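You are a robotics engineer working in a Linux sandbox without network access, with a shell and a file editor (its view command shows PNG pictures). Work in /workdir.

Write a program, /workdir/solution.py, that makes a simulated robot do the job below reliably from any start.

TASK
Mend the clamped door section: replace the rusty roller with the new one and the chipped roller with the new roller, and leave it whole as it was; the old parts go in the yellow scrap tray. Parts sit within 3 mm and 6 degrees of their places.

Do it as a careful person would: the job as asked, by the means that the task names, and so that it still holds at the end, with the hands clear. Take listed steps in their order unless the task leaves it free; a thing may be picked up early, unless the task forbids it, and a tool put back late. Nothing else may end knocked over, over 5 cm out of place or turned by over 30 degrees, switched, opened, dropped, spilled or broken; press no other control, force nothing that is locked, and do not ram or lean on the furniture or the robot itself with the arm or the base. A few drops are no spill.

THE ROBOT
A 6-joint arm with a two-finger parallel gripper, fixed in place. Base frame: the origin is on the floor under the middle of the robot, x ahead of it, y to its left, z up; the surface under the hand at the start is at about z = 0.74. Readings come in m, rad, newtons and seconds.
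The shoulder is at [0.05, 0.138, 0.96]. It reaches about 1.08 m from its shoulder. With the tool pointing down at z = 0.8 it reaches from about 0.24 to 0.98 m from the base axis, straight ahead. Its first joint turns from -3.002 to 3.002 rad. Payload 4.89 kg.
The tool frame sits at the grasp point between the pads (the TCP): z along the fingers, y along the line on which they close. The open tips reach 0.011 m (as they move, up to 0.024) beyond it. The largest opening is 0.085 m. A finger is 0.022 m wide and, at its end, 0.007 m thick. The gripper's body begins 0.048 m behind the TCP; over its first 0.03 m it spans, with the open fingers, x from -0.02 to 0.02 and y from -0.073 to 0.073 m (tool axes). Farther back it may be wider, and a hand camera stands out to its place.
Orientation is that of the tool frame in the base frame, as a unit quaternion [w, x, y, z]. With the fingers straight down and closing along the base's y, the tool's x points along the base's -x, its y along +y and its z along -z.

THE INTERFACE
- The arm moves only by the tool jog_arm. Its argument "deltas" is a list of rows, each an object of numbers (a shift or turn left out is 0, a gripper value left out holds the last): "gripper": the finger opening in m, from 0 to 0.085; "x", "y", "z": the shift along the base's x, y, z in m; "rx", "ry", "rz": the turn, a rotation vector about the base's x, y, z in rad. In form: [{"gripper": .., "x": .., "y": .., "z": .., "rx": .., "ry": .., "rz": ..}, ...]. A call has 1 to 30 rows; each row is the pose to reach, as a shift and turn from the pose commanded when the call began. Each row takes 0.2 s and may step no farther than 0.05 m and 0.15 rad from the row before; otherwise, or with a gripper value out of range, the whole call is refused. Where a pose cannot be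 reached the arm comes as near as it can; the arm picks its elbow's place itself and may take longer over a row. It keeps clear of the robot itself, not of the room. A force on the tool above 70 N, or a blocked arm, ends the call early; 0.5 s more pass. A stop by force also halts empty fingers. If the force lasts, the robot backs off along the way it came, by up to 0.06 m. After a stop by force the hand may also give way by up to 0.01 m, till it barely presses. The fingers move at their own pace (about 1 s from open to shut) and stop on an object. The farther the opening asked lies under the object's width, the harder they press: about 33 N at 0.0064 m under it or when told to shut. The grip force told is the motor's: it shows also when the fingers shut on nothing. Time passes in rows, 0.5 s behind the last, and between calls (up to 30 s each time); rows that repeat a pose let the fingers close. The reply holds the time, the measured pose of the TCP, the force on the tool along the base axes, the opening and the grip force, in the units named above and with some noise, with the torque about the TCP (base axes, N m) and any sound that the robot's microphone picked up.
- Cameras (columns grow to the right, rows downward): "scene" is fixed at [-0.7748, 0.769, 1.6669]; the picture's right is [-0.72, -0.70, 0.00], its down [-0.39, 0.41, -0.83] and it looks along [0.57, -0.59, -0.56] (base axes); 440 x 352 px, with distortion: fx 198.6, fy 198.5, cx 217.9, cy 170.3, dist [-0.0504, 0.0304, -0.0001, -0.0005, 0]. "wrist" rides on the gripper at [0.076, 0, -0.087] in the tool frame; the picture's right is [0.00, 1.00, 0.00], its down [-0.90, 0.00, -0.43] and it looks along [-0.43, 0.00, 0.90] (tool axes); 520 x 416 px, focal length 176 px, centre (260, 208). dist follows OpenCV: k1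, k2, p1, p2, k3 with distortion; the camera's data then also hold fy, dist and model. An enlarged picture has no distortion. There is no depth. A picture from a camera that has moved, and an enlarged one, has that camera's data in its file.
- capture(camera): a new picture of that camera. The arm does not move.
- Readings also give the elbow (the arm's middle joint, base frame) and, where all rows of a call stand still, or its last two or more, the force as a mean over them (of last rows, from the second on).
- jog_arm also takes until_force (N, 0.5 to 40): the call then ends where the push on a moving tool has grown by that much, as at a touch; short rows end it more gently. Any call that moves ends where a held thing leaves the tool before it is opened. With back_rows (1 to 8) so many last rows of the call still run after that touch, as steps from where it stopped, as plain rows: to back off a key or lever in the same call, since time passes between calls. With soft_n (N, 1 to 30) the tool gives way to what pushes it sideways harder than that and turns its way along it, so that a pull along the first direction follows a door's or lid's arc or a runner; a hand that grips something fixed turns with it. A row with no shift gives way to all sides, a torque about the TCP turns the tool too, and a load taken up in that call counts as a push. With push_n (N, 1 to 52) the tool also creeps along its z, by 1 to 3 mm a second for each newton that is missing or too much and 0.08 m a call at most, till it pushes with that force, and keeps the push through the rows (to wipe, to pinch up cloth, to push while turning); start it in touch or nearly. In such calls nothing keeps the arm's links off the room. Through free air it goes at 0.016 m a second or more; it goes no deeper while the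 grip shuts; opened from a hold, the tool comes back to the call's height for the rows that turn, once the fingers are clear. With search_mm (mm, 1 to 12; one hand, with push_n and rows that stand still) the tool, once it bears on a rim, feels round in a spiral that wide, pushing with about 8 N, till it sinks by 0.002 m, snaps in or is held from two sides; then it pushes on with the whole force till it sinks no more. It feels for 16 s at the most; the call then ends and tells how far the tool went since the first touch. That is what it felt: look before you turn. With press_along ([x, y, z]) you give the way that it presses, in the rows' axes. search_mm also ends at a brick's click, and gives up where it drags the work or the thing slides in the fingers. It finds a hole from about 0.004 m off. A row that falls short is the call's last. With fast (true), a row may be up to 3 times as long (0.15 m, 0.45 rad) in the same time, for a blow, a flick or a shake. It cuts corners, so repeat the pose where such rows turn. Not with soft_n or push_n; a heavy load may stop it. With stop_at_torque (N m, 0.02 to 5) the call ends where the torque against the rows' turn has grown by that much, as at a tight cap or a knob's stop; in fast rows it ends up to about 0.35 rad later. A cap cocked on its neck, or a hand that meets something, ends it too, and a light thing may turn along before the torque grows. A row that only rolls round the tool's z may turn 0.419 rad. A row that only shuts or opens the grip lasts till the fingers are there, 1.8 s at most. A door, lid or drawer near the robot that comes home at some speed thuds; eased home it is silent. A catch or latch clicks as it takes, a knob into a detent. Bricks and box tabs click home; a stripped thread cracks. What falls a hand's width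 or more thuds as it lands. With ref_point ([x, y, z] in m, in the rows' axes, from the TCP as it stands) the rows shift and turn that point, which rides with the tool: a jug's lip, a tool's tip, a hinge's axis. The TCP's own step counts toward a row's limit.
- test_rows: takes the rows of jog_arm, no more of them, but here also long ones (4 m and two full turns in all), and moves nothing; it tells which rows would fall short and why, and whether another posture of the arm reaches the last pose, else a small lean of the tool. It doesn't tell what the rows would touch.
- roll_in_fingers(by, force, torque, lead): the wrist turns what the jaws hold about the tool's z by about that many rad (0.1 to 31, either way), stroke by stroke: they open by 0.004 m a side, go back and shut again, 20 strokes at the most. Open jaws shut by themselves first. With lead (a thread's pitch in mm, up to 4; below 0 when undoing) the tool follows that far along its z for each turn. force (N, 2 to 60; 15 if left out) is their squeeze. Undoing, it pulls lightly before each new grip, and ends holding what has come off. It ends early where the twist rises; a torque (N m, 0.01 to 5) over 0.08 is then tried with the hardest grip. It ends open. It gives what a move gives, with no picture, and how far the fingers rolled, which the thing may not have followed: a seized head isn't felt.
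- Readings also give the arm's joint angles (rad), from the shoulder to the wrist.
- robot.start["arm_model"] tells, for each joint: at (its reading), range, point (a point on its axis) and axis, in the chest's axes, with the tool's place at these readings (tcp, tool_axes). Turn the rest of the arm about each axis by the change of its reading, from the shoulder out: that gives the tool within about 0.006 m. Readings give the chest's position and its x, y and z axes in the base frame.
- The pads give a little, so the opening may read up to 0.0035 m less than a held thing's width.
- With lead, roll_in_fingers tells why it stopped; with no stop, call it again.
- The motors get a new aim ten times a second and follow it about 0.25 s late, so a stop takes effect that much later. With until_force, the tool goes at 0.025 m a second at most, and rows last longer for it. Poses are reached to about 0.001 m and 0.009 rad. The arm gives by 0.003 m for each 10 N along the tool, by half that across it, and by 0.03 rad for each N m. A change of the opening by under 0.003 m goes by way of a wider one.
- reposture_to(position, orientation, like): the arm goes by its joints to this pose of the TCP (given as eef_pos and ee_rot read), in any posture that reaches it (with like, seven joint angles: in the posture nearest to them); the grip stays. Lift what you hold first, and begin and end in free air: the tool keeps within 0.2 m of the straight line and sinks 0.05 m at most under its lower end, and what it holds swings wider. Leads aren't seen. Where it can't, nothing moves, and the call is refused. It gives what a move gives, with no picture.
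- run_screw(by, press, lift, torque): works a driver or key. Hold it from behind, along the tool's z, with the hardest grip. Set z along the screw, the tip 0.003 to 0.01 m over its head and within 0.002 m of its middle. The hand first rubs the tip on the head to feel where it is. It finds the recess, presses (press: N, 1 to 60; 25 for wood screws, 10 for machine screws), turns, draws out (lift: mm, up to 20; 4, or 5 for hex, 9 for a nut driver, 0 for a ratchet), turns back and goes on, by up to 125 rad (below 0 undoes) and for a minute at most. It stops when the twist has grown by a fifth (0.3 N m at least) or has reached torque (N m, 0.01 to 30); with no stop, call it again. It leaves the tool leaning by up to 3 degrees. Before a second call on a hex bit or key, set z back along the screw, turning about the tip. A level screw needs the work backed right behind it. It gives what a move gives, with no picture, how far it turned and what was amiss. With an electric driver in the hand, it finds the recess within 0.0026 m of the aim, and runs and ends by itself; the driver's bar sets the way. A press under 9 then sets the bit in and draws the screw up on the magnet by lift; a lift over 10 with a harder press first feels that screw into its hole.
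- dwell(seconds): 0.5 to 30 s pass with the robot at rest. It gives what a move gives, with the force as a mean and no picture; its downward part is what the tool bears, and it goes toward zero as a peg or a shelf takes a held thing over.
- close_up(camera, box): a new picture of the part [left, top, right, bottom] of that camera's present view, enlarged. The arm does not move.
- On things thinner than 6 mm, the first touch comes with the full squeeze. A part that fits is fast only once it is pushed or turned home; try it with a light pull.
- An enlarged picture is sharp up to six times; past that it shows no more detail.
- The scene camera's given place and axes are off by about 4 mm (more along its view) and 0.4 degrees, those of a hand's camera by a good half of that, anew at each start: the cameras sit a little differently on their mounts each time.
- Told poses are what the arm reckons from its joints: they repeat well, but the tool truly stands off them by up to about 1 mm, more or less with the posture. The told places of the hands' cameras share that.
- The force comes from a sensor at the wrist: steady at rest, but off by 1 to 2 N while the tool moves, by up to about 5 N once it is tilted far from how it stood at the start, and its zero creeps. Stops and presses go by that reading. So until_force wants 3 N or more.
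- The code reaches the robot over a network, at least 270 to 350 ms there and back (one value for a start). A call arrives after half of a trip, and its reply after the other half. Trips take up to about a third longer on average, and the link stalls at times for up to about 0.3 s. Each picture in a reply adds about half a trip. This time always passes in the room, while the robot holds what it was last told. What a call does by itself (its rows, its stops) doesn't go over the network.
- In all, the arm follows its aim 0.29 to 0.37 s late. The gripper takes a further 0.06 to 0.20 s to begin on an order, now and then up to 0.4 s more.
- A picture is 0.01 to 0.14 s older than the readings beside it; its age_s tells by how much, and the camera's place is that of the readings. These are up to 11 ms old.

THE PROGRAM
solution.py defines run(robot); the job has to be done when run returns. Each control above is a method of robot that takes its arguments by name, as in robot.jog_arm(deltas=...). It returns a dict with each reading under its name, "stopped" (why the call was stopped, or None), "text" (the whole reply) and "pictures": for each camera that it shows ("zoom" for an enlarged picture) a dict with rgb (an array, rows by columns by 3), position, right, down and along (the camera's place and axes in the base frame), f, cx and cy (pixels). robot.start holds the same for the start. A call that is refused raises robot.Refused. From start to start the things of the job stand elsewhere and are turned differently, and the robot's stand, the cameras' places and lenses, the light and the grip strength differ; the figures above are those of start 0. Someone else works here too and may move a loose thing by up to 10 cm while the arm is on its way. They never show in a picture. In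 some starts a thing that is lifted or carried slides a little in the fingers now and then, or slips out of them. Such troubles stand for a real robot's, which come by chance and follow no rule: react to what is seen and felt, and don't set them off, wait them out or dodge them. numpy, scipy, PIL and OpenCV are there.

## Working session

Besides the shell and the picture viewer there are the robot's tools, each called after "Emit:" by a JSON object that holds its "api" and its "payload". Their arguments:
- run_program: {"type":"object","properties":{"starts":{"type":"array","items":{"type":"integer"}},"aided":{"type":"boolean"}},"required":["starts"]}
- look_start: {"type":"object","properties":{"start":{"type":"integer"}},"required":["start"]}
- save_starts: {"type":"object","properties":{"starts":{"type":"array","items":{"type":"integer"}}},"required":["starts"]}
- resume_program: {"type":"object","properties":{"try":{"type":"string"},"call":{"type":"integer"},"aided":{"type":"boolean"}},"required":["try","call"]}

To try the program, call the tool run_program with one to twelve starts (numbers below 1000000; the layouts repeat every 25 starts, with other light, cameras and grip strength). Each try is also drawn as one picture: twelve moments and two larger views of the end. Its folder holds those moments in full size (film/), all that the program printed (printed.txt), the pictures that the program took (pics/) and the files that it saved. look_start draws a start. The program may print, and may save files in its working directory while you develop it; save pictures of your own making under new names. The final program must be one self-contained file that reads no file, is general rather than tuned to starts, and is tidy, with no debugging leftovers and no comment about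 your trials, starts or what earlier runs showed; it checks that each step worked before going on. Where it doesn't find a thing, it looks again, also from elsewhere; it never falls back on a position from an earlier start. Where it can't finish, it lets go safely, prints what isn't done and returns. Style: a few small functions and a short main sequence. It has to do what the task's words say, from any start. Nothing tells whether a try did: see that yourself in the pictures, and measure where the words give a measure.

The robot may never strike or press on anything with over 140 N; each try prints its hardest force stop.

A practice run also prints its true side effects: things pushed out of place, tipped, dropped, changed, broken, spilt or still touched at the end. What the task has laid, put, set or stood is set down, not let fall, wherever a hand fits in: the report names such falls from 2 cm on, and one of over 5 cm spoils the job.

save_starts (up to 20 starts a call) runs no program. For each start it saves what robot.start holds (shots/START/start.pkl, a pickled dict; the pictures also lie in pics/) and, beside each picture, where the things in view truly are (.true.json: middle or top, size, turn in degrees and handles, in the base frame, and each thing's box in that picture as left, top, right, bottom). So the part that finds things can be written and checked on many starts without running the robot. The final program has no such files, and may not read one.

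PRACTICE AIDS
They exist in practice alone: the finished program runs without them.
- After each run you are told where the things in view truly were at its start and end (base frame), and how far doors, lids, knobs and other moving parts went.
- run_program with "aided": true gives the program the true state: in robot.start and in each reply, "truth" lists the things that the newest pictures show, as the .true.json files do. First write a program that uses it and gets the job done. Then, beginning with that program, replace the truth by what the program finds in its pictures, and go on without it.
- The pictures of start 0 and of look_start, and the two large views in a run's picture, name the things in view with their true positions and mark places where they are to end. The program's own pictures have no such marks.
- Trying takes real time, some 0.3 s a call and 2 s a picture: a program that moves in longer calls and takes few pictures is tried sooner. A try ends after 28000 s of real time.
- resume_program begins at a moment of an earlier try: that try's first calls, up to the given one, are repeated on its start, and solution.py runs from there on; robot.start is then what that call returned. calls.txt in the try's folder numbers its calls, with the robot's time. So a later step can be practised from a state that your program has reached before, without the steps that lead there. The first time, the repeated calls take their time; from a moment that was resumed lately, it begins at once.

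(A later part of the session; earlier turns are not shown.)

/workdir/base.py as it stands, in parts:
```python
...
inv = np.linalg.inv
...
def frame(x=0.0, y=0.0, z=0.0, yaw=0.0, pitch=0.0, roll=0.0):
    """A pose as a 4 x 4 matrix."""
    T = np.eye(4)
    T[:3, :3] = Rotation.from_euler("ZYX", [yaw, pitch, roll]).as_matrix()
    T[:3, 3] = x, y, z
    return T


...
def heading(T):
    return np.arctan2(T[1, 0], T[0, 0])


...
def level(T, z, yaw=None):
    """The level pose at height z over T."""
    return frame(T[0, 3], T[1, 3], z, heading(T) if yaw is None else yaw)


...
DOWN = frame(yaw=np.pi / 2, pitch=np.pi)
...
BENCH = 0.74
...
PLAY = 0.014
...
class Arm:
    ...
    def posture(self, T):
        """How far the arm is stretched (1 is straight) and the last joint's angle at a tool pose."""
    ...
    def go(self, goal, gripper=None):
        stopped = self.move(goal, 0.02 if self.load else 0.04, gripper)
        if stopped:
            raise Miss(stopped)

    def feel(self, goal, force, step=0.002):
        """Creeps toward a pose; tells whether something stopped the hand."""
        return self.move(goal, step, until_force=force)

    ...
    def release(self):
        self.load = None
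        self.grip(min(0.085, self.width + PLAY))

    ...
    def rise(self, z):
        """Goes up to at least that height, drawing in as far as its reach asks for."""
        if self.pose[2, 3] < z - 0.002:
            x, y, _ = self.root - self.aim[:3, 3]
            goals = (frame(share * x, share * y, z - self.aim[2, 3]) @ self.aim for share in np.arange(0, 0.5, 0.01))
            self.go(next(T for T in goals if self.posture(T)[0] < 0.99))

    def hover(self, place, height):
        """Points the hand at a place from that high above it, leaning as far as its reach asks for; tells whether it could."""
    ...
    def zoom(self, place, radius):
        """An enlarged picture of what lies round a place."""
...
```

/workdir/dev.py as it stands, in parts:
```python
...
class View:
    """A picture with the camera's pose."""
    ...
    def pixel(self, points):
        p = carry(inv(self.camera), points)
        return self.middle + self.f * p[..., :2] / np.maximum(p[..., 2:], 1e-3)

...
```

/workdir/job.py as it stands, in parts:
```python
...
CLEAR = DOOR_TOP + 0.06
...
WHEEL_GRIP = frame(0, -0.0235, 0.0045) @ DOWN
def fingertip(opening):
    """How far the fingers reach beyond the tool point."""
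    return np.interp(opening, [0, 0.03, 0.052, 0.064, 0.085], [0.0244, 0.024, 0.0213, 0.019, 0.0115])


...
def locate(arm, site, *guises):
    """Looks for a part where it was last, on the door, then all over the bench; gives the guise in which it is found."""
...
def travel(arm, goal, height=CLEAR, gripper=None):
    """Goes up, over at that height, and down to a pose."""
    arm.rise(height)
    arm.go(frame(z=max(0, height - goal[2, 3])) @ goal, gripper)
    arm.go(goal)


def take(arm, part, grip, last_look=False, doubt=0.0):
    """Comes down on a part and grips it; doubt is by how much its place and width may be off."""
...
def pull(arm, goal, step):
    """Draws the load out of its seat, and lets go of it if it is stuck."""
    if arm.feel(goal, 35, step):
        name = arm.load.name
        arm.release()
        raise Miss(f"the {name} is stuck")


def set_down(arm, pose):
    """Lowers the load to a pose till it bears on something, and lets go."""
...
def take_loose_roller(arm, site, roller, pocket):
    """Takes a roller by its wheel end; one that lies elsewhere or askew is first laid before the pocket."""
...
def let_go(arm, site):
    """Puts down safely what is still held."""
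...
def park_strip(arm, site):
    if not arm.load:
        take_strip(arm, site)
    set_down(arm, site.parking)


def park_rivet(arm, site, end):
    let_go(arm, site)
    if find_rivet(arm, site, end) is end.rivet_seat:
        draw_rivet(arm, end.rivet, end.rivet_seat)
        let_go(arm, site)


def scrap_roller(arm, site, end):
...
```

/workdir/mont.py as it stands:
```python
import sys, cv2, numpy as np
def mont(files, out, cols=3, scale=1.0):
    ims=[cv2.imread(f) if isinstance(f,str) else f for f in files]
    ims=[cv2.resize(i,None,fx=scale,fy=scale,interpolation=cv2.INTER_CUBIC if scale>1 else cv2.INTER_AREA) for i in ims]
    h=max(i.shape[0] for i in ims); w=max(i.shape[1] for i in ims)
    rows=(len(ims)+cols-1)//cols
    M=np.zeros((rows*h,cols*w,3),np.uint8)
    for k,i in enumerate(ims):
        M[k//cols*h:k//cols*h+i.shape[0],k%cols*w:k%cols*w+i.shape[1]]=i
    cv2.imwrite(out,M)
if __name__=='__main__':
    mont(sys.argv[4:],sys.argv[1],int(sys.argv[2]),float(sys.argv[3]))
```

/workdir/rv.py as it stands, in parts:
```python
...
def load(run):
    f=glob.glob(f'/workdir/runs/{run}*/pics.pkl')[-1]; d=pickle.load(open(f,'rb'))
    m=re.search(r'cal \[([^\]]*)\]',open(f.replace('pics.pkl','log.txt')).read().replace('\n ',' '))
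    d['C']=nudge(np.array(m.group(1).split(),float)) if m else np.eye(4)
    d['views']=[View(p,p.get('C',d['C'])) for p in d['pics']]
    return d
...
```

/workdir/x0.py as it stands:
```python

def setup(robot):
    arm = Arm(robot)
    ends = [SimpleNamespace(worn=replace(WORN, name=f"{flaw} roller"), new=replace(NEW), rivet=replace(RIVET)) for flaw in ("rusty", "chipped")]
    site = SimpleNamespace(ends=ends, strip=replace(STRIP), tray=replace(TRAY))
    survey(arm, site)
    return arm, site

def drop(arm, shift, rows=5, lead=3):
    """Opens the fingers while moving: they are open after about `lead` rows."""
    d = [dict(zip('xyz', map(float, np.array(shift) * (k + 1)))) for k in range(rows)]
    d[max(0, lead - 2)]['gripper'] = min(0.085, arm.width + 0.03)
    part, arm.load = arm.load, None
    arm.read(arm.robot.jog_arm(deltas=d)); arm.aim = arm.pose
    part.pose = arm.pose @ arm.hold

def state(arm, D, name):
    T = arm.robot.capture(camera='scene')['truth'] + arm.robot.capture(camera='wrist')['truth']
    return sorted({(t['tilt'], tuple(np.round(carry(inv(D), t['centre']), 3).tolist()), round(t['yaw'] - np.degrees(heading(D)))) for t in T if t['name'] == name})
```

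View /workdir/runs/032_start163/film.png

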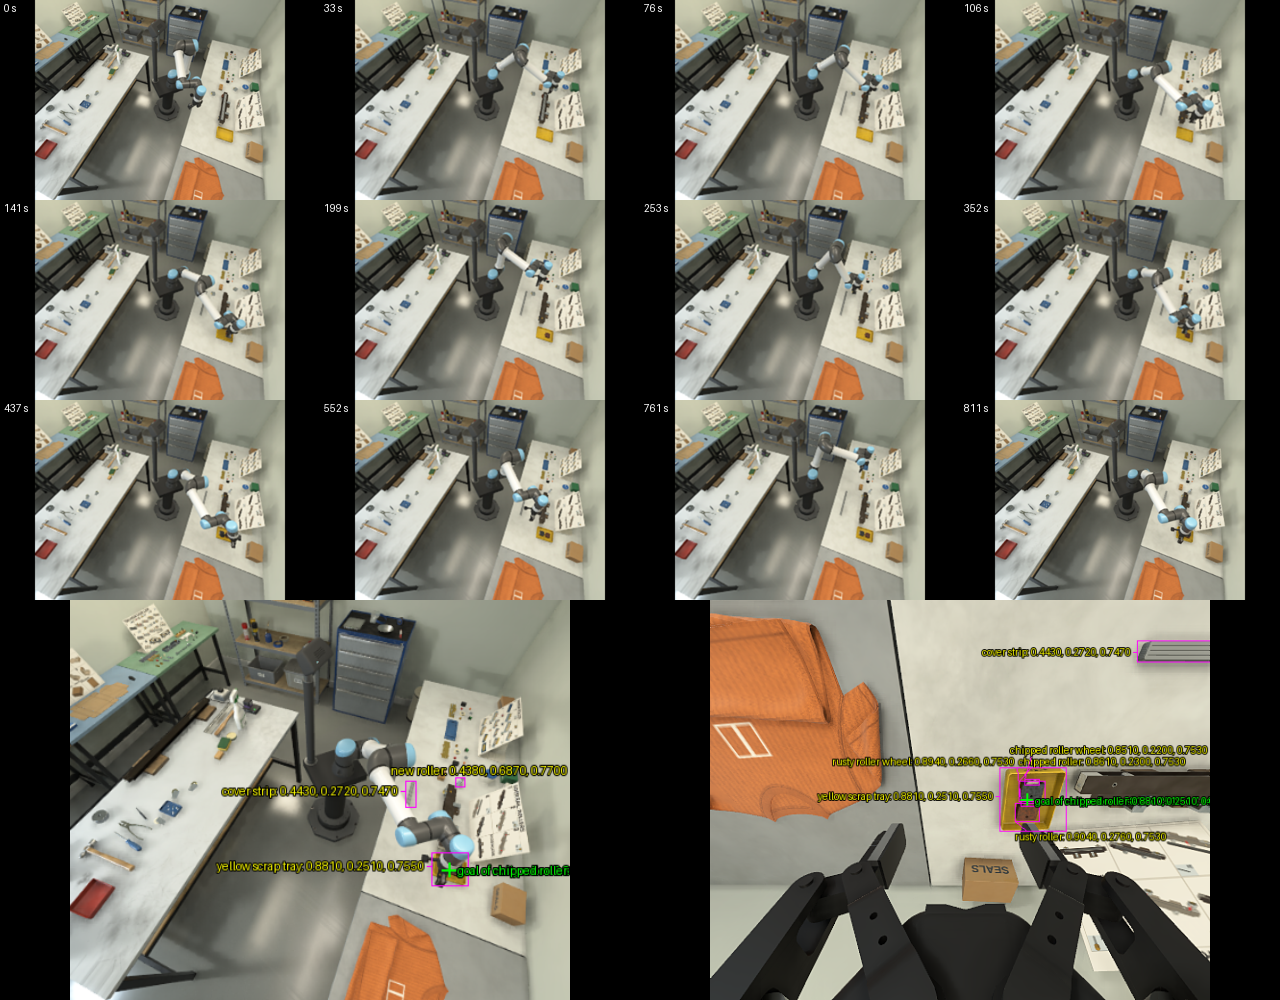

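```bash
cd /workdir && cat rv.py; sed -n 226,300p runs/032_start163/log.txt | cut -c1-170 | grep -v best_fit | head -40; python3 - <<'E'
import pickle,numpy as np
d=pickle.load(open('runs/032_start163/pics.pkl','rb'))
for i,p in enumerate(d['pics']):
    for t in p['truth'] or []:
        if t['name']=='new roller' and abs(t['centre'][1]-0.687)<0.01: print(i,p['n'],t)
E
```

```text
from dev import *
import pickle,glob,re
from mont import mont
def load(run):
    f=glob.glob(f'/workdir/runs/{run}*/pics.pkl')[-1]; d=pickle.load(open(f,'rb'))
    m=re.search(r'cal \[([^\]]*)\]',open(f.replace('pics.pkl','log.txt')).read().replace('\n ',' '))
    d['C']=nudge(np.array(m.group(1).split(),float)) if m else np.eye(4)
    d['views']=[View(p,p.get('C',d['C'])) for p in d['pics']]
    return d
def draw(v,items=(),label=''):
    im=v.rgb[...,::-1].astype(np.uint8).copy()
    for k,(o,P) in enumerate(items):
        for x,y in v.pixel(carry(P,o[:,0])):
            if abs(x)<3000 and abs(y)<3000: cv2.circle(im,(int(round(x)),int(round(y))),1,[(0,0,255),(0,255,0),(255,0,0)][k%3],-1)
    im=im[::-1,::-1].copy(); cv2.putText(im,str(label),(5,18),0,0.6,(255,0,255),2); return im
if __name__=='__main__':
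    import sys
    d=load(sys.argv[1]); ks=list(map(int,sys.argv[2:])) or range(len(d['views']))
    ims=[draw(d['views'][k],label=k) for k in ks]
    mont(ims,'v/m.png',3 if len(ims)<10 else 4 if len(ims)<17 else 7,1 if len(ims)<10 else 0.75 if len(ims)<17 else 0.45)
! insert_roller Miss('the new roller slipped out of the fingers')
#103 t221 jog 3 (-0.3042 0.0505 0.8516 y-3.7) lean9 F(-0.2 0.5 -0.1) w0.0139  
> insert_roller
  > let_go
  > take_loose_roller new roller(-0.3017 0.0790 0.8482 y-3.7) (-0.1650 -0.0105 0.7870 y-0.0)
    > locate new roller(-0.3017 0.0790 0.8482 y-3.7)
      #104 t222 jog 3 (-0.3044 0.0502 0.8917 y-3.7) lean9 F(-0.4 -0.1 -0.6) w0.0139  
      #105 t224 jog 5 (-0.3020 0.0789 1.0395 y-0.0) lean0 F(-0.6 -0.1 -0.2) w0.0139  
      #106 pic24
      #107 t228 jog 6 (-0.1501 0.0000 1.0399 y-0.0) lean0 F(-0.6 -0.1 0.0) w0.0139  
      #108 pic25
      #109 t232 jog 7 (-0.3305 0.0914 1.0396 y-0.2) lean6 F(-0.4 -0.3 -0.3) w0.0139  
      #110 pic26
      #111 t236 jog 8 (-0.3306 -0.1806 1.0397 y-0.0) lean0 F(-0.3 0.3 0.1) w0.0139  
      #112 pic27
      #113 t239 jog 6 (-0.1816 -0.1376 1.0404 y-0.0) lean0 F(-0.6 -0.2 0.0) w0.0139  
      #114 pic28
    < locate new roller(-0.1820 -0.1375 0.7590 y13.3)
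    > take new roller(-0.1820 -0.1375 0.7590 y13.3) rel[ 0.     -0.0235  0.0045]lean0
      #115 t242 jog 6 (-0.1768 -0.1600 0.8522 y13.4) lean0 F(-0.2 -0.1 0.6) w0.0664  
      #116 t244 jog 3 (-0.1766 -0.1606 0.7983 y13.4) lean0 F(-0.6 -0.4 0.3) w0.0664  
      #117 pic29 new rol(-0.1807 -0.1378 0.7490 y13.0)t0
      < fit [(-0.1816 -0.1376 0.7590 y13.2) 0.9793]
      #118 t246 jog 2 (-0.1762 -0.1607 0.7934 y13.4) lean0 F(-0.5 0.1 0.2) w0.0664  
      #119 t249 jog 11 until_force=6 (-0.1766 -0.1600 0.7635 y13.4) lean0 F(-0.5 0.1 0.6) w0.0664  
      #120 t251 jog 3 (-0.1766 -0.1600 0.7637 y13.4) lean0 F(-0.4 0.0 0.4) w0.0519  
    #121 pic30 new rol(-0.1814 -0.1385 0.7490 y13.0)t0
    HELD new roller [-0.     -0.0009 -0.0005] tilt 0 want 0
    < fit [(-0.1821 -0.1375 0.7590 y12.9) 0.9691]
  < seen_hold rel[-0.0232  0.0002  0.0047]lean0
  #122 t253 jog 3 (-0.1765 -0.1604 0.7966 y13.4) lean0 F(-0.4 -0.1 -1.3) w0.0519  
  #123 t256 jog 6 (-0.1652 -0.0736 0.7966 y-0.0) lean0 F(0.1 -0.3 -1.2) w0.0519  
  #124 t257 jog 2 (-0.1653 -0.0735 0.7925 y-0.0) lean0 F(-0.6 -0.1 -0.7) w0.0519  
    #125 pic31 new rol(-0.1651 -0.0501 0.7780 y-0.0)t0
    HELD new roller [ 0.0003  0.0005 -0.0002] tilt 0 want 0
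    < fit [(-0.1654 -0.0501 0.7877 y-0.2) 0.9753]
  < seen_hold rel[-0.0235  0.0001  0.0047]lean0
  #126 t263 jog 22 until_force=6 (-0.1647 -0.0330 0.7918 y0.1) lean0 F(-0.8 -1.1 -1.1) w0.0519 stopped in row 22: the force on the tool changed 
  #127 t265 jog 3 (-0.1647 -0.0330 0.7918 y0.1) lean0 F(-0.5 -0.5 -0.2) w0.0664  
> refit_rivet
24 106 {'name': 'new roller', 'centre': [0.438, 0.687, 0.77], 'size': [0.052, 0.045, 0.019], 'yaw': 108.0, 'tilt': 90, 'foot_top_z': [0.74, 0.801]}
25 108 {'name': 'new roller', 'centre': [0.438, 0.687, 0.77], 'size': [0.052, 0.045, 0.019], 'yaw': 108.0, 'tilt': 90, 'foot_top_z': [0.74, 0.801]}
26 110 {'name': 'new roller', 'centre': [0.438, 0.687, 0.77], 'size': [0.052, 0.045, 0.019], 'yaw': 108.0, 'tilt': 90, 'foot_top_z': [0.74, 0.801]}
27 112 {'name': 'new roller', 'centre': [0.438, 0.687, 0.77], 'size': [0.052, 0.045, 0.019], 'yaw': 108.0, 'tilt': 90, 'foot_top_z': [0.74, 0.801]}
28 114 {'name': 'new roller', 'centre': [0.438, 0.687, 0.77], 'size': [0.052, 0.045, 0.019], 'yaw': 108.0, 'tilt': 90, 'foot_top_z': [0.74, 0.801]}
29 117 {'name': 'new roller', 'centre': [0.438, 0.687, 0.77], 'size': [0.052, 0.045, 0.019], 'yaw': 108.0, 'tilt': 90, 'foot_top_z': [0.74, 0.801]}
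30 121 {'name': 'new roller', 'centre': [0.438, 0.687, 0.77], 'size': [0.052, 0.045, 0.019], 'yaw': 108.0, 'tilt': 90, 'foot_top_z': [0.74, 0.801]}
31 125 {'name': 'new roller', 'centre': [0.438, 0.687, 0.77], 'size': [0.052, 0.045, 0.019], 'yaw': 108.0, 'tilt': 90, 'foot_top_z': [0.74, 0.801]}
32 137 {'name': 'new roller', 'centre': [0.438, 0.687, 0.77], 'size': [0.052, 0.045, 0.019], 'yaw': 108.0, 'tilt': 90, 'foot_top_z': [0.74, 0.801]}
33 151 {'name': 'new roller', 'centre': [0.438, 0.687, 0.77], 'size': [0.052, 0.045, 0.019], 'yaw': 108.0, 'tilt': 90, 'foot_top_z': [0.74, 0.801]}
34 156 {'name': 'new roller', 'centre': [0.438, 0.687, 0.77], 'size': [0.052, 0.045, 0.019], 'yaw': 108.0, 'tilt': 90, 'foot_top_z': [0.74, 0.801]}
35 165 {'name': 'new roller', 'centre': [0.438, 0.687, 0.77], 'size': [0.052, 0.045, 0.019], 'yaw': 108.0, 'tilt': 90, 'foot_top_z': [0.74, 0.801]}
36 169 {'name': 'new roller', 'centre': [0.438, 0.687, 0.77], 'size': [0.052, 0.045, 0.019], 'yaw': 108.0, 'tilt': 90, 'foot_top_z': [0.74, 0.801]}
37 176 {'name': 'new roller', 'centre': [0.438, 0.687, 0.77], 'size': [0.052, 0.045, 0.019], 'yaw': 108.0, 'tilt': 90, 'foot_top_z': [0.74, 0.801]}
38 178 {'name': 'new roller', 'centre': [0.438, 0.687, 0.77], 'size': [0.052, 0.045, 0.019], 'yaw': 108.0, 'tilt': 90, 'foot_top_z': [0.74, 0.801]}
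39 180 {'name': 'new roller', 'centre': [0.438, 0.687, 0.77], 'size': [0.052, 0.045, 0.019], 'yaw': 108.0, 'tilt': 90, 'foot_top_z': [0.74, 0.801]}
40 182 {'name': 'new roller', 'centre': [0.438, 0.687, 0.77], 'size': [0.052, 0.045, 0.019], 'yaw': 108.0, 'tilt': 90, 'foot_top_z': [0.74, 0.801]}
41 184 {'name': 'new roller', 'centre': [0.438, 0.687, 0.77], 'size': [0.052, 0.045, 0.019], 'yaw': 108.0, 'tilt': 90, 'foot_top_z': [0.74, 0.801]}
42 186 {'name': 'new roller', 'centre': [0.438, 0.687, 0.77], 'size': [0.052, 0.045, 0.019], 'yaw': 108.0, 'tilt': 90, 'foot_top_z': [0.74, 0.801]}
43 188 {'name': 'new roller', 'centre': [0.438, 0.687, 0.77], 'size': [0.052, 0.045, 0.019], 'yaw': 108.0, 'tilt': 90, 'foot_top_z': [0.74, 0.801]}
44 190 {'name': 'new roller', 'centre': [0.438, 0.687, 0.77], 'size': [0.052, 0.045, 0.019], 'yaw': 108.0, 'tilt': 90, 'foot_top_z': [0.74, 0.801]}
45 192 {'name': 'new roller', 'centre': [0.438, 0.687, 0.77], 'size': [0.052, 0.045, 0.019], 'yaw': 108.0, 'tilt': 90, 'foot_top_z': [0.74, 0.801]}
46 194 {'name': 'new roller', 'centre': [0.438, 0.687, 0.77], 'size': [0.052, 0.045, 0.019], 'yaw': 108.0, 'tilt': 90, 'foot_top_z': [0.74, 0.801]}
47 196 {'name': 'new roller', 'centre': [0.438, 0.687, 0.77], 'size': [0.052, 0.045, 0.019], 'yaw': 108.0, 'tilt': 90, 'foot_top_z': [0.74, 0.801]}
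48 198 {'name': 'new roller', 'centre': [0.438, 0.687, 0.77], 'size': [0.052, 0.045, 0.019], 'yaw': 108.0, 'tilt': 90, 'foot_top_z': [0.74, 0.801]}
49 200 {'name': 'new roller', 'centre': [0.438, 0.687, 0.77], 'size': [0.052, 0.045, 0.019], 'yaw': 108.0, 'tilt': 90, 'foot_top_z': [0.74, 0.801]}
50 202 {'name': 'new roller', 'centre': [0.438, 0.687, 0.77], 'size': [0.052, 0.045, 0.019], 'yaw': 108.0, 'tilt': 90, 'foot_top_z': [0.74, 0.801]}
51 204 {'name': 'new roller', 'centre': [0.438, 0.687, 0.77], 'size': [0.052, 0.045, 0.019], 'yaw': 108.0, 'tilt': 90, 'foot_top_z': [0.74, 0.801]}
52 206 {'name': 'new roller', 'centre': [0.438, 0.687, 0.77], 'size': [0.052, 0.045, 0.019], 'yaw': 108.0, 'tilt': 90, 'foot_top_z': [0.74, 0.801]}
53 208 {'name': 'new roller', 'centre': [0.438, 0.687, 0.77], 'size': [0.052, 0.045, 0.019], 'yaw': 108.0, 'tilt': 90, 'foot_top_z': [0.74, 0.801]}
54 211 {'name': 'new roller', 'centre': [0.438, 0.687, 0.77], 'size': [0.052, 0.045, 0.019], 'yaw': 108.0, 'tilt': 90, 'foot_top_z': [0.74, 0.801]}
55 213 {'name': 'new roller', 'centre': [0.438, 0.687, 0.77], 'size': [0.052, 0.045, 0.019], 'yaw': 108.0, 'tilt': 90, 'foot_top_z': [0.74, 0.801]}
56 215 {'name': 'new roller', 'centre': [0.438, 0.687, 0.77], 'size': [0.052, 0.045, 0.019], 'yaw': 108.0, 'tilt': 90, 'foot_top_z': [0.74, 0.801]}
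57 217 {'name': 'new roller', 'centre': [0.438, 0.687, 0.77], 'size': [0.052, 0.045, 0.019], 'yaw': 108.0, 'tilt': 90, 'foot_top_z': [0.74, 0.801]}
58 219 {'name': 'new roller', 'centre': [0.438, 0.687, 0.77], 'size': [0.052, 0.045, 0.019], 'yaw': 108.0, 'tilt': 90, 'foot_top_z': [0.74, 0.801]}
59 221 {'name': 'new roller', 'centre': [0.438, 0.687, 0.77], 'size': [0.052, 0.045, 0.019], 'yaw': 108.0, 'tilt': 90, 'foot_top_z': [0.74, 0.801]}
60 223 {'name': 'new roller', 'centre': [0.438, 0.687, 0.77], 'size': [0.052, 0.045, 0.019], 'yaw': 108.0, 'tilt': 90, 'foot_top_z': [0.74, 0.801]}
61 225 {'name': 'new roller', 'centre': [0.438, 0.687, 0.77], 'size': [0.052, 0.045, 0.019], 'yaw': 108.0, 'tilt': 90, 'foot_top_z': [0.74, 0.801]}
62 227 {'name': 'new roller', 'centre': [0.438, 0.687, 0.77], 'size': [0.052, 0.045, 0.019], 'yaw': 108.0, 'tilt': 90, 'foot_top_z': [0.74, 0.801]}
63 229 {'name': 'new roller', 'centre': [0.438, 0.687, 0.77], 'size': [0.052, 0.045, 0.019], 'yaw': 108.0, 'tilt': 90, 'foot_top_z': [0.74, 0.801]}
64 231 {'name': 'new roller', 'centre': [0.438, 0.687, 0.77], 'size': [0.052, 0.045, 0.019], 'yaw': 108.0, 'tilt': 90, 'foot_top_z': [0.74, 0.801]}
65 233 {'name': 'new roller', 'centre': [0.438, 0.687, 0.77], 'size': [0.052, 0.045, 0.019], 'yaw': 108.0, 'tilt': 90, 'foot_top_z': [0.74, 0.801]}
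66 235 {'name': 'new roller', 'centre': [0.438, 0.687, 0.77], 'size': [0.052, 0.045, 0.019], 'yaw': 108.0, 'tilt': 90, 'foot_top_z': [0.74, 0.801]}
67 237 {'name': 'new roller', 'centre': [0.438, 0.687, 0.77], 'size': [0.052, 0.045, 0.019], 'yaw': 108.0, 'tilt': 90, 'foot_top_z': [0.74, 0.801]}
68 239 {'name': 'new roller', 'centre': [0.438, 0.687, 0.77], 'size': [0.052, 0.045, 0.019], 'yaw': 108.0, 'tilt': 90, 'foot_top_z': [0.74, 0.801]}
69 241 {'name': 'new roller', 'centre': [0.438, 0.687, 0.77], 'size': [0.052, 0.045, 0.019], 'yaw': 108.0, 'tilt': 90, 'foot_top_z': [0.74, 0.801]}
70 244 {'name': 'new roller', 'centre': [0.438, 0.687, 0.77], 'size': [0.052, 0.045, 0.019], 'yaw': 108.0, 'tilt': 90, 'foot_top_z': [0.74, 0.801]}
71 246 {'name': 'new roller', 'centre': [0.438, 0.687, 0.77], 'size': [0.052, 0.045, 0.019], 'yaw': 108.0, 'tilt': 90, 'foot_top_z': [0.74, 0.801]}
72 248 {'name': 'new roller', 'centre': [0.438, 0.687, 0.77], 'size': [0.052, 0.045, 0.019], 'yaw': 108.0, 'tilt': 90, 'foot_top_z': [0.74, 0.801]}
73 250 {'name': 'new roller', 'centre': [0.438, 0.687, 0.77], 'size': [0.052, 0.045, 0.019], 'yaw': 108.0, 'tilt': 90, 'foot_top_z': [0.74, 0.801]}
74 252 {'name': 'new roller', 'centre': [0.438, 0.687, 0.77], 'size': [0.052, 0.045, 0.019], 'yaw': 108.0, 'tilt': 90, 'foot_top_z': [0.74, 0.801]}
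75 254 {'name': 'new roller', 'centre': [0.438, 0.687, 0.77], 'size': [0.052, 0.045, 0.019], 'yaw': 108.0, 'tilt': 90, 'foot_top_z': [0.74, 0.801]}
76 256 {'name': 'new roller', 'centre': [0.438, 0.687, 0.77], 'size': [0.052, 0.045, 0.019], 'yaw': 108.0, 'tilt': 90, 'foot_top_z': [0.74, 0.801]}
77 258 {'name': 'new roller', 'centre': [0.438, 0.687, 0.77], 'size': [0.052, 0.045, 0.019], 'yaw': 108.0, 'tilt': 90, 'foot_top_z': [0.74, 0.801]}
78 260 {'name': 'new roller', 'centre': [0.438, 0.687, 0.77], 'size': [0.052, 0.045, 0.019], 'yaw': 108.0, 'tilt': 90, 'foot_top_z': [0.74, 0.801]}
79 262 {'name': 'new roller', 'centre': [0.438, 0.687, 0.77], 'size': [0.052, 0.045, 0.019], 'yaw': 108.0, 'tilt': 90, 'foot_top_z': [0.74, 0.801]}
80 264 {'name': 'new roller', 'centre': [0.438, 0.687, 0.77], 'size': [0.052, 0.045, 0.019], 'yaw': 108.0, 'tilt': 90, 'foot_top_z': [0.74, 0.801]}
81 266 {'name': 'new roller', 'centre': [0.438, 0.687, 0.77], 'size': [0.052, 0.045, 0.019], 'yaw': 108.0, 'tilt': 90, 'foot_top_z': [0.74, 0.801]}
82 268 {'name': 'new roller', 'centre': [0.438, 0.687, 0.77], 'size': [0.052, 0.045, 0.019], 'yaw': 108.0, 'tilt': 90, 'foot_top_z': [0.74, 0.801]}
83 270 {'name': 'new roller', 'centre': [0.438, 0.687, 0.77], 'size': [0.052, 0.045, 0.019], 'yaw': 108.0, 'tilt': 90, 'foot_top_z': [0.74, 0.801]}
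84 272 {'name': 'new roller', 'centre': [0.438, 0.687, 0.77], 'size': [0.052, 0.045, 0.019], 'yaw': 108.0, 'tilt': 90, 'foot_top_z': [0.74, 0.801]}
85 274 {'name': 'new roller', 'centre': [0.438, 0.687, 0.77], 'size': [0.052, 0.045, 0.019], 'yaw': 108.0, 'tilt': 90, 'foot_top_z': [0.74, 0.801]}
86 277 {'name': 'new roller', 'centre': [0.438, 0.687, 0.77], 'size': [0.052, 0.045, 0.019], 'yaw': 108.0, 'tilt': 90, 'foot_top_z': [0.74, 0.801]}
87 279 {'name': 'new roller', 'centre': [0.438, 0.687, 0.77], 'size': [0.052, 0.045, 0.019], 'yaw': 108.0, 'tilt': 90, 'foot_top_z': [0.74, 0.801]}
88 281 {'name': 'new roller', 'centre': [0.438, 0.687, 0.77], 'size': [0.052, 0.045, 0.019], 'yaw': 108.0, 'tilt': 90, 'foot_top_z': [0.74, 0.801]}
89 283 {'name': 'new roller', 'centre': [0.438, 0.687, 0.77], 'size': [0.052, 0.045, 0.019], 'yaw': 108.0, 'tilt': 90, 'foot_top_z': [0.74, 0.801]}
90 285 {'name': 'new roller', 'centre': [0.438, 0.687, 0.77], 'size': [0.052, 0.045, 0.019], 'yaw': 108.0, 'tilt': 90, 'foot_top_z': [0.74, 0.801]}
91 287 {'name': 'new roller', 'centre': [0.438, 0.687, 0.77], 'size': [0.052, 0.045, 0.019], 'yaw': 108.0, 'tilt': 90, 'foot_top_z': [0.74, 0.801]}
92 289 {'name': 'new roller', 'centre': [0.438, 0.687, 0.77], 'size': [0.052, 0.045, 0.019], 'yaw': 108.0, 'tilt': 90, 'foot_top_z': [0.74, 0.801]}
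93 291 {'name': 'new roller', 'centre': [0.438, 0.687, 0.77], 'size': [0.052, 0.045, 0.019], 'yaw': 108.0, 'tilt': 90, 'foot_top_z': [0.74, 0.801]}
94 293 {'name': 'new roller', 'centre': [0.438, 0.687, 0.77], 'size': [0.052, 0.045, 0.019], 'yaw': 108.0, 'tilt': 90, 'foot_top_z': [0.74, 0.801]}
95 295 {'name': 'new roller', 'centre': [0.438, 0.687, 0.77], 'size': [0.052, 0.045, 0.019], 'yaw': 108.0, 'tilt': 90, 'foot_top_z': [0.74, 0.801]}
96 297 {'name': 'new roller', 'centre': [0.438, 0.687, 0.77], 'size': [0.052, 0.045, 0.019], 'yaw': 108.0, 'tilt': 90, 'foot_top_z': [0.74, 0.801]}
97 299 {'name': 'new roller', 'centre': [0.438, 0.687, 0.77], 'size': [0.052, 0.045, 0.019], 'yaw': 108.0, 'tilt': 90, 'foot_top_z': [0.74, 0.801]}
98 301 {'name': 'new roller', 'centre': [0.438, 0.687, 0.77], 'size': [0.052, 0.045, 0.019], 'yaw': 108.0, 'tilt': 90, 'foot_top_z': [0.74, 0.801]}
99 303 {'name': 'new roller', 'centre': [0.438, 0.687, 0.77], 'size': [0.052, 0.045, 0.019], 'yaw': 108.0, 'tilt': 90, 'foot_top_z': [0.74, 0.801]}
100 305 {'name': 'new roller', 'centre': [0.438, 0.687, 0.77], 'size': [0.052, 0.045, 0.019], 'yaw': 108.0, 'tilt': 90, 'foot_top_z': [0.74, 0.801]}
101 307 {'name': 'new roller', 'centre': [0.438, 0.687, 0.77], 'size': [0.052, 0.045, 0.019], 'yaw': 108.0, 'tilt': 90, 'foot_top_z': [0.74, 0.801]}
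102 310 {'name': 'new roller', 'centre': [0.438, 0.687, 0.77], 'size': [0.052, 0.045, 0.019], 'yaw': 108.0, 'tilt': 90, 'foot_top_z': [0.74, 0.801]}
103 312 {'name': 'new roller', 'centre': [0.438, 0.687, 0.77], 'size': [0.052, 0.045, 0.019], 'yaw': 108.0, 'tilt': 90, 'foot_top_z': [0.74, 0.801]}
104 314 {'name': 'new roller', 'centre': [0.438, 0.687, 0.77], 'size': [0.052, 0.045, 0.019], 'yaw': 108.0, 'tilt': 90, 'foot_top_z': [0.74, 0.801]}
105 316 {'name': 'new roller', 'centre': [0.438, 0.687, 0.77], 'size': [0.052, 0.045, 0.019], 'yaw': 108.0, 'tilt': 90, 'foot_top_z': [0.74, 0.801]}
106 318 {'name': 'new roller', 'centre': [0.438, 0.687, 0.77], 'size': [0.052, 0.045, 0.019], 'yaw': 108.0, 'tilt': 90, 'foot_top_z': [0.74, 0.801]}
107 320 {'name': 'new roller', 'centre': [0.438, 0.687, 0.77], 'size': [0.052, 0.045, 0.019], 'yaw': 108.0, 'tilt': 90, 'foot_top_z': [0.74, 0.801]}
108 322 {'name': 'new roller', 'centre': [0.438, 0.687, 0.77], 'size': [0.052, 0.045, 0.019], 'yaw': 108.0, 'tilt': 90, 'foot_top_z': [0.74, 0.801]}
109 324 {'name': 'new roller', 'centre': [0.438, 0.687, 0.77], 'size': [0.052, 0.045, 0.019], 'yaw': 108.0, 'tilt': 90, 'foot_top_z': [0.74, 0.801]}
110 326 {'name': 'new roller', 'centre': [0.438, 0.687, 0.77], 'size': [0.052, 0.045, 0.019], 'yaw': 108.0, 'tilt': 90, 'foot_top_z': [0.74, 0.801]}
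111 328 {'name': 'new roller', 'centre': [0.438, 0.687, 0.77], 'size': [0.052, 0.045, 0.019], 'yaw': 108.0, 'tilt': 90, 'foot_top_z': [0.74, 0.801]}
112 330 {'name': 'new roller', 'centre': [0.438, 0.687, 0.77], 'size': [0.052, 0.045, 0.019], 'yaw': 108.0, 'tilt': 90, 'foot_top_z': [0.74, 0.801]}
113 332 {'name': 'new roller', 'centre': [0.438, 0.687, 0.77], 'size': [0.052, 0.045, 0.019], 'yaw': 108.0, 'tilt': 90, 'foot_top_z': [0.74, 0.801]}
114 334 {'name': 'new roller', 'centre': [0.438, 0.687, 0.77], 'size': [0.052, 0.045, 0.019], 'yaw': 108.0, 'tilt': 90, 'foot_top_z': [0.74, 0.801]}
115 336 {'name': 'new roller', 'centre': [0.438, 0.687, 0.77], 'size': [0.052, 0.045, 0.019], 'yaw': 108.0, 'tilt': 90, 'foot_top_z': [0.74, 0.801]}
116 338 {'name': 'new roller', 'centre': [0.438, 0.687, 0.77], 'size': [0.052, 0.045, 0.019], 'yaw': 108.0, 'tilt': 90, 'foot_top_z': [0.74, 0.801]}
117 340 {'name': 'new roller', 'centre': [0.438, 0.687, 0.77], 'size': [0.052, 0.045, 0.019], 'yaw': 108.0, 'tilt': 90, 'foot_top_z': [0.74, 0.801]}
118 343 {'name': 'new roller', 'centre': [0.438, 0.687, 0.77], 'size': [0.052, 0.045, 0.019], 'yaw': 108.0, 'tilt': 90, 'foot_top_z': [0.74, 0.801]}
119 345 {'name': 'new roller', 'centre': [0.438, 0.687, 0.77], 'size': [0.052, 0.045, 0.019], 'yaw': 108.0, 'tilt': 90, 'foot_top_z': [0.74, 0.801]}
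120 347 {'name': 'new roller', 'centre': [0.438, 0.687, 0.77], 'size': [0.052, 0.045, 0.019], 'yaw': 108.0, 'tilt': 90, 'foot_top_z': [0.74, 0.801]}
121 349 {'name': 'new roller', 'centre': [0.438, 0.687, 0.77], 'size': [0.052, 0.045, 0.019], 'yaw': 108.0, 'tilt': 90, 'foot_top_z': [0.74, 0.801]}
122 351 {'name': 'new roller', 'centre': [0.438, 0.687, 0.77], 'size': [0.052, 0.045, 0.019], 'yaw': 108.0, 'tilt': 90, 'foot_top_z': [0.74, 0.801]}
123 353 {'name': 'new roller', 'centre': [0.438, 0.687, 0.77], 'size': [0.052, 0.045, 0.019], 'yaw': 108.0, 'tilt': 90, 'foot_top_z': [0.74, 0.801]}
124 355 {'name': 'new roller', 'centre': [0.438, 0.687, 0.77], 'size': [0.052, 0.045, 0.019], 'yaw': 108.0, 'tilt': 90, 'foot_top_z': [0.74, 0.801]}
125 357 {'name': 'new roller', 'centre': [0.438, 0.687, 0.77], 'size': [0.052, 0.045, 0.019], 'yaw': 108.0, 'tilt': 90, 'foot_top_z': [0.74, 0.801]}
126 359 {'name': 'new roller', 'centre': [0.438, 0.687, 0.77], 'size': [0.052, 0.045, 0.019], 'yaw': 108.0, 'tilt': 90, 'foot_top_z': [0.74, 0.801]}
127 361 {'name': 'new roller', 'centre': [0.438, 0.687, 0.77], 'size': [0.052, 0.045, 0.019], 'yaw': 108.0, 'tilt': 90, 'foot_top_z': [0.74, 0.801]}
128 363 {'name': 'new roller', 'centre': [0.438, 0.687, 0.77], 'size': [0.052, 0.045, 0.019], 'yaw': 108.0, 'tilt': 90, 'foot_top_z': [0.74, 0.801]}
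129 365 {'name': 'new roller', 'centre': [0.438, 0.687, 0.77], 'size': [0.052, 0.045, 0.019], 'yaw': 108.0, 'tilt': 90, 'foot_top_z': [0.74, 0.801]}
130 367 {'name': 'new roller', 'centre': [0.438, 0.687, 0.77], 'size': [0.052, 0.045, 0.019], 'yaw': 108.0, 'tilt': 90, 'foot_top_z': [0.74, 0.801]}
131 369 {'name': 'new roller', 'centre': [0.438, 0.687, 0.77], 'size': [0.052, 0.045, 0.019], 'yaw': 108.0, 'tilt': 90, 'foot_top_z': [0.74, 0.801]}
132 371 {'name': 'new roller', 'centre': [0.438, 0.687, 0.77], 'size': [0.052, 0.045, 0.019], 'yaw': 108.0, 'tilt': 90, 'foot_top_z': [0.74, 0.801]}
133 373 {'name': 'new roller', 'centre': [0.438, 0.687, 0.77], 'size': [0.052, 0.045, 0.019], 'yaw': 108.0, 'tilt': 90, 'foot_top_z': [0.74, 0.801]}
```

```bash
cd /workdir && python3 rv.py 032_start163 24 26 29 && python3 -c "
from PIL import Image
im=Image.open('v/m.png');print(im.size)"
```

```text
(1560, 416)
```

View /workdir/v/m.png

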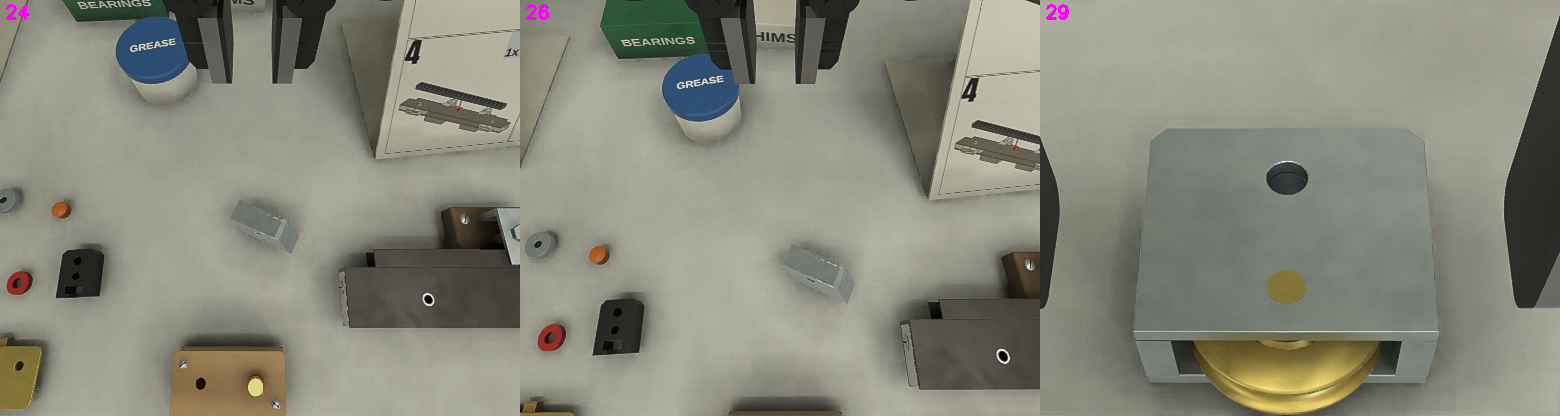

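```bash
cd /workdir && cp base.py base4.py && cp vis.py vis4.py && cp job.py job4.py && cat mkx.sh && cat x0.py > x5.py && cat >> x5.py <<'E'

def truth_of(arm, name, near):
    T = arm.robot.capture(camera='wrist')['truth']
    return min((t for t in T if t['name'] == name), key=lambda t: np.linalg.norm(np.array(t['centre']) - near[:3, 3]))

def stand_up(arm, site, roller, turn, place):
    """Stands a flat roller on edge at a place (x along the slab)."""
    opening = roller.width + PLAY
    grip = frame(0, 0, -0.005, turn, roll=-0.9) @ frame(z=fingertip(opening) - 0.002) @ DOWN
    if abs(abs(turn) - np.pi / 2) < 0.1: grip = frame(0, -0.0045) @ grip
    take(arm, roller, grip, doubt=0.003)
    pose = level(place, BENCH + 0.03) @ frame(roll=1.5) @ frame(yaw=-turn) @ frame(z=0.0095)
    goal = pose @ inv(arm.hold)
    travel(arm, frame(z=0.02) @ goal)
    arm.feel(frame(z=-0.015) @ goal, 3, 0.0015)
    arm.release(); arm.grip(0.085)
    arm.go(frame(z=0.07) @ arm.aim); arm.rise(CLEAR + 0.04)

def run(robot):
    arm, site = setup(robot); D = site.door
    rng = np.random.default_rng(int(abs(D[0, 3] * 1e5)))
    park_strip(arm, site)
    end = site.ends[int(rng.random() < 0.5)]
    park_rivet(arm, site, end)
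    take(arm, end.worn, WHEEL_GRIP)
    pull(arm, end.pocket @ frame(y=-0.045) @ inv(arm.hold), 0.003)
    let_go(arm, site)
    data = []
    for roller in (end.worn, end.new):
        if roller is end.new:
            scrap_roller(arm, site, end)
            take_loose_roller(arm, site, roller, end.pocket); let_go(arm, site)
        for turn in (0, np.pi, np.pi / 2):
            locate(arm, site, roller)
            # bring it to a yaw from which the slanted grip is in reach
            x = rng.uniform(-0.1, 0.1)
            take(arm, roller, frame(0, 0, -0.015, 0 if abs(heading(inv(D) @ roller.pose)) < 1.57 else np.pi) @ frame(z=fingertip(0.066)) @ DOWN)
            flat = min((level(D @ frame(x, -0.18, 0, -turn + e), BENCH + 0.019) for e in (np.pi / 2, -np.pi / 2)), key=lambda T: abs(arm.posture(T @ inv(arm.hold))[1]))
            set_down(arm, flat)
            place = level(D @ frame(x, -0.15), BENCH, heading(flat) + turn + rng.uniform(-0.6, 0.6))
            stand_up(arm, site, roller, turn, place)
            views = []
            for k in range(3):
                off = (0, 0) if k == 2 else rng.uniform(-0.13, 0.13, 2)
                at = level(place, BENCH + 0.05, heading(D)) @ frame(*off)
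                arm.hover(at, 0.25); views.append((arm.zoom(at, 0.2).picture, at))
            t = truth_of(arm, roller.name, place)
            print(roller.name, round(turn, 1), t['tilt'], t['foot_top_z'], round(t['yaw'] - np.degrees(heading(place))))
            data.append(dict(name=roller.name, turn=turn, place=place, truth=t, views=views, C=arm.correction, D=D))
            _pk.dump(data, open('edge.pkl', 'wb'))
            if t['tilt'] > 45:
                yaw = heading(place) + (np.pi if abs(heading(inv(D) @ place)) > 1.57 else 0)
                slab = replace(roller, width=0.019, pose=frame(*t['centre'][:2], BENCH + 0.05, yaw))
                grip = min((frame(z=0.004, yaw=e) @ DOWN for e in (np.pi / 2, -np.pi / 2)), key=lambda g: abs(arm.posture(slab.pose @ g)[1]))
                take(arm, slab, grip, doubt=0.005)
                set_down(arm, level(D @ frame(x, -0.15), BENCH + 0.04) @ frame(roll=0.8))
                roller.pose = slab.pose
                print('   laid', truth_of(arm, roller.name, place)['tilt'])
E
./mkx.sh x5.py
```

```text
#!/bin/bash
cd /workdir
cat base.py vis.py job.py > dev.py
cat dev.py trace.py $1 log.py > solution.py
python3 -c "import ast;ast.parse(open('solution.py').read())"
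```

Emit:
{"api": "run_program", "payload": {"starts": [169,170], "aided": true}}

```text
start 169: the program ran to its end; ended at 430 s after 198 calls; force stops 0; side effects: none; picture: runs/033_start169/film.png
truly, at the start (base frame, m): new roller middle [0.374, 0.697, 0.749], turned 58.0 degrees; new roller middle [0.514, 0.606, 0.749], turned -53.0 degrees; cover strip middle [0.64, 0.4, 0.799], turned -45.0 degrees; rusty roller middle [0.516, 0.509, 0.777], turned -45.0 degrees; chipped roller middle [0.749, 0.275, 0.777], turned -45.0 degrees; yellow scrap tray top [0.932, 0.291, 0.744], turned -52.0 degrees; chipped roller wheel middle [0.74, 0.266, 0.777], turned to 0.0 degrees (shut 0.0, open 360.0)
truly, at the end (base frame, m): new roller middle [0.374, 0.697, 0.749], turned 58.0 degrees; new roller middle [0.514, 0.606, 0.749], turned -53.0 degrees; push rivet middle [0.383, 0.571, 0.763], turned -45.0 degrees; push rivet middle [0.757, 0.283, 0.784], turned -45.0 degrees; cover strip middle [0.472, 0.232, 0.747], turned -43.0 degrees; rusty roller middle [0.532, 0.337, 0.751], turned -29.0 degrees; chipped roller middle [0.749, 0.275, 0.777], turned -45.0 degrees; yellow scrap tray top [0.932, 0.291, 0.744], turned -52.0 degrees; rusty roller wheel middle [0.525, 0.326, 0.751], turned to -60.2 degrees (shut 0.0, open 360.0); chipped roller wheel middle [0.74, 0.266, 0.777], turned to 0.0 degrees (shut 0.0, open 360.0); leaflet middle [0.788, 0.616, 0.875], turned -36.0 degrees; new roller wheel middle [0.386, 0.69, 0.749], turned to 0.0 degrees (shut 0.0, open 360.0); yellow scrap tray middle [0.932, 0.291, 0.755], turned -52.0 degrees
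truly, parts that move: chipped roller wheel turns from 0 (shut) to 360 (open) degrees: 0 at the start, 0 to 0 on the way, 0 at the end; rusty roller wheel turns from 0 (shut) to 360 (open) degrees: 0 at the start, -60.2 to 2 on the way, -60.2 at the end; new roller wheel turns from 0 (shut) to 360 (open) degrees: 0 at the start, 0 to 0 on the way, 0 at the end; new roller wheel turns from 0 (shut) to 360 (open) degrees: 0 at the start, 0 to 0 on the way, 0 at the end; new roller wheel turns from 0 (shut) to 360 (open) degrees: 0 at the start, 0 to 0 on the way, 0 at the end
rusty roller 0 90 [0.747, 0.796] 1
   laid 0
rusty roller 3.1 90 [0.74, 0.785] 180
   laid 0
rusty roller 1.6 90 [0.74, 0.792] 0
CRASH <run_path>.Miss: the rusty roller slipped out of the fingers

start 170: the program ran to its end; ended at 396 s after 175 calls; force stops 0; side effects: wr strip is still touched; picture: runs/033_start170/film.png
truly, at the start (base frame, m): new roller middle [0.45, 0.837, 0.749], turned 153.0 degrees; new roller middle [0.57, 0.725, 0.749], turned -123.0 degrees; cover strip middle [0.64, 0.541, 0.799], turned -45.0 degrees; rusty roller middle [0.516, 0.65, 0.777], turned -45.0 degrees; chipped roller middle [0.749, 0.417, 0.777], turned -45.0 degrees; yellow scrap tray top [0.924, 0.412, 0.744], turned -44.0 degrees
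truly, at the end (base frame, m): new roller middle [0.45, 0.837, 0.749], turned 153.0 degrees; new roller middle [0.57, 0.725, 0.749], turned -123.0 degrees; cover strip middle [0.468, 0.375, 0.747], turned -43.0 degrees; chipped roller middle [0.552, 0.374, 0.749], turned -45.0 degrees; yellow scrap tray top [0.924, 0.412, 0.744], turned -44.0 degrees; chipped roller wheel middle [0.543, 0.365, 0.749], turned to 2.4 degrees (shut 0.0, open 360.0); yellow scrap tray middle [0.924, 0.412, 0.755], turned -44.0 degrees
truly, parts that move: chipped roller wheel turns from 0 (shut) to 360 (open) degrees: 0 at the start, 0 to 3.2 on the way, 2.4 at the end; rusty roller wheel turns from 0 (shut) to 360 (open) degrees: 0 at the start, 0 to 0 on the way, 0 at the end; new roller wheel turns from 0 (shut) to 360 (open) degrees: 0 at the start, 0 to 0 on the way, 0 at the end; new roller wheel turns from 0 (shut) to 360 (open) degrees: 0 at the start, 0 to 0 on the way, 0 at the end; new roller wheel turns from 0 (shut) to 360 (open) degrees: 0 at the start, 0 to 0 on the way, 0 at the end
chipped roller 0 90 [0.748, 0.794] 0
   laid 180
chipped roller 3.1 90 [0.74, 0.785] 0
   laid 0
CRASH h>.Miss: the fingers met something on their way to the chipped roller
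```

```bash
cd /workdir && grep -v "best_fit\|HELD\|pic" runs/033_start169/log.txt | grep -B14 -m1 "! " | cut -c1-170; echo; grep -v "best_fit\|HELD\|pic" runs/033_start170/log.txt | grep -B6 -m1 "! " | cut -c1-170
cat > t21.py <<'E'
from dev import *
import pickle,glob,sys
from mont import mont
def edge_data(pat='*'):
    out=[]
    for f in sorted(glob.glob(f'/workdir/runs/{pat}/edge.pkl')):
        for d in pickle.load(open(f,'rb')): d['run']=f.split('/')[-2]; out.append(d)
    return out
if __name__=='__main__':
    ims=[]
    for d in edge_data(sys.argv[1]):
        for pic,at in d['views'][-1:]:
            v=View(pic,d['C']); x,y=v.pixel(np.array([d['truth']['centre']]))[0].astype(int)
            im=np.pad(pic['rgb'],((70,70),(70,70),(0,0)))[y+10:y+130,x+10:x+130][::-1,::-1,::-1]
            ims.append(cv2.resize(im,None,fx=2,fy=2,interpolation=cv2.INTER_CUBIC))
    mont(ims,'v/m.png',6,1)
E
python3 t21.py '033*'
```

```text
#183 t404 jog 3 (-0.0134 -0.1590 0.7973 y76.7) lean34 F(-2.0 -0.0 0.7) w0.0600  
#184 t406 jog 3 (-0.0134 -0.1582 0.7973 y76.7) lean34 F(-1.5 0.6 0.5) w0.0848  
#185 t408 jog 3 (-0.0133 -0.1580 0.8678 y76.7) lean34 F(-1.3 0.5 0.7) w0.0848  
#186 t409 jog 2 (-0.0140 -0.1583 0.8921 y76.7) lean34 F(-1.1 0.4 0.4) w0.0848  
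#187 t414 jog 21 (-0.0425 -0.0478 1.0397 y0.0) lean0 F(0.1 0.6 0.0) w0.0848  
#189 t416 jog 3 (0.0279 -0.0641 1.0399 y0.2) lean0 F(0.4 0.6 0.3) w0.0848  
#191 t418 jog 4 (-0.0302 -0.1501 1.0401 y0.2) lean0 F(-1.0 0.4 -0.1) w0.0848  
> take rusty roller(-0.0294 -0.1549 0.7900 y76.9) rel[0.    0.    0.004]lean0
  #194 t421 jog 6 (-0.0299 -0.1544 0.8517 y-12.9) lean0 F(-0.7 0.6 0.2) w0.0432  
  #195 t423 jog 2 (-0.0297 -0.1548 0.8293 y-12.9) lean0 F(-0.4 0.1 1.0) w0.0432  
  #196 t426 jog 13 until_force=6 (-0.0297 -0.1544 0.7938 y-12.9) lean0 F(-0.2 0.4 0.7) w0.0432  
  #197 t428 jog 3 (-0.0298 -0.1544 0.7937 y-12.9) lean0 F(-0.4 0.4 0.9) w0.0187  
> set_down (-0.0303 -0.1500 0.7800 y-0.0)
  #198 t430 jog 4 (-0.0300 -0.1548 0.8524 y-12.9) lean0 F(0.1 0.8 -0.7) w0.0008  
! set_down Miss('the rusty roller slipped out of the fingers')

  #171 t384 jog 2 (0.0545 -0.1796 0.7824 y0.1) lean0 F(-0.7 -0.6 -0.1) w0.0667  
  #172 t386 jog 3 (0.0544 -0.1798 0.8516 y0.1) lean0 F(-0.4 -0.5 -0.2) w0.0667  
> take chipped roller(0.0554 -0.1795 0.7592 y0.1) rel[-0.0128 -0.0045  0.0051]lean52
  #173 t391 jog 18 (0.0427 -0.1844 0.8521 y89.9) lean52 F(1.3 0.4 -1.0) w0.0728  
  #174 t392 jog 3 (0.0429 -0.1842 0.7996 y90.1) lean52 F(1.3 0.4 -0.6) w0.0725  
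  #175 t396 jog 13 until_force=6 (0.0428 -0.1840 0.7709 y90.2) lean52 F(0.8 0.9 0.3) w0.0728 stopped in row 13: the force on the tool changed 
! take Miss('the fingers met something on their way to the chipped roller')
```

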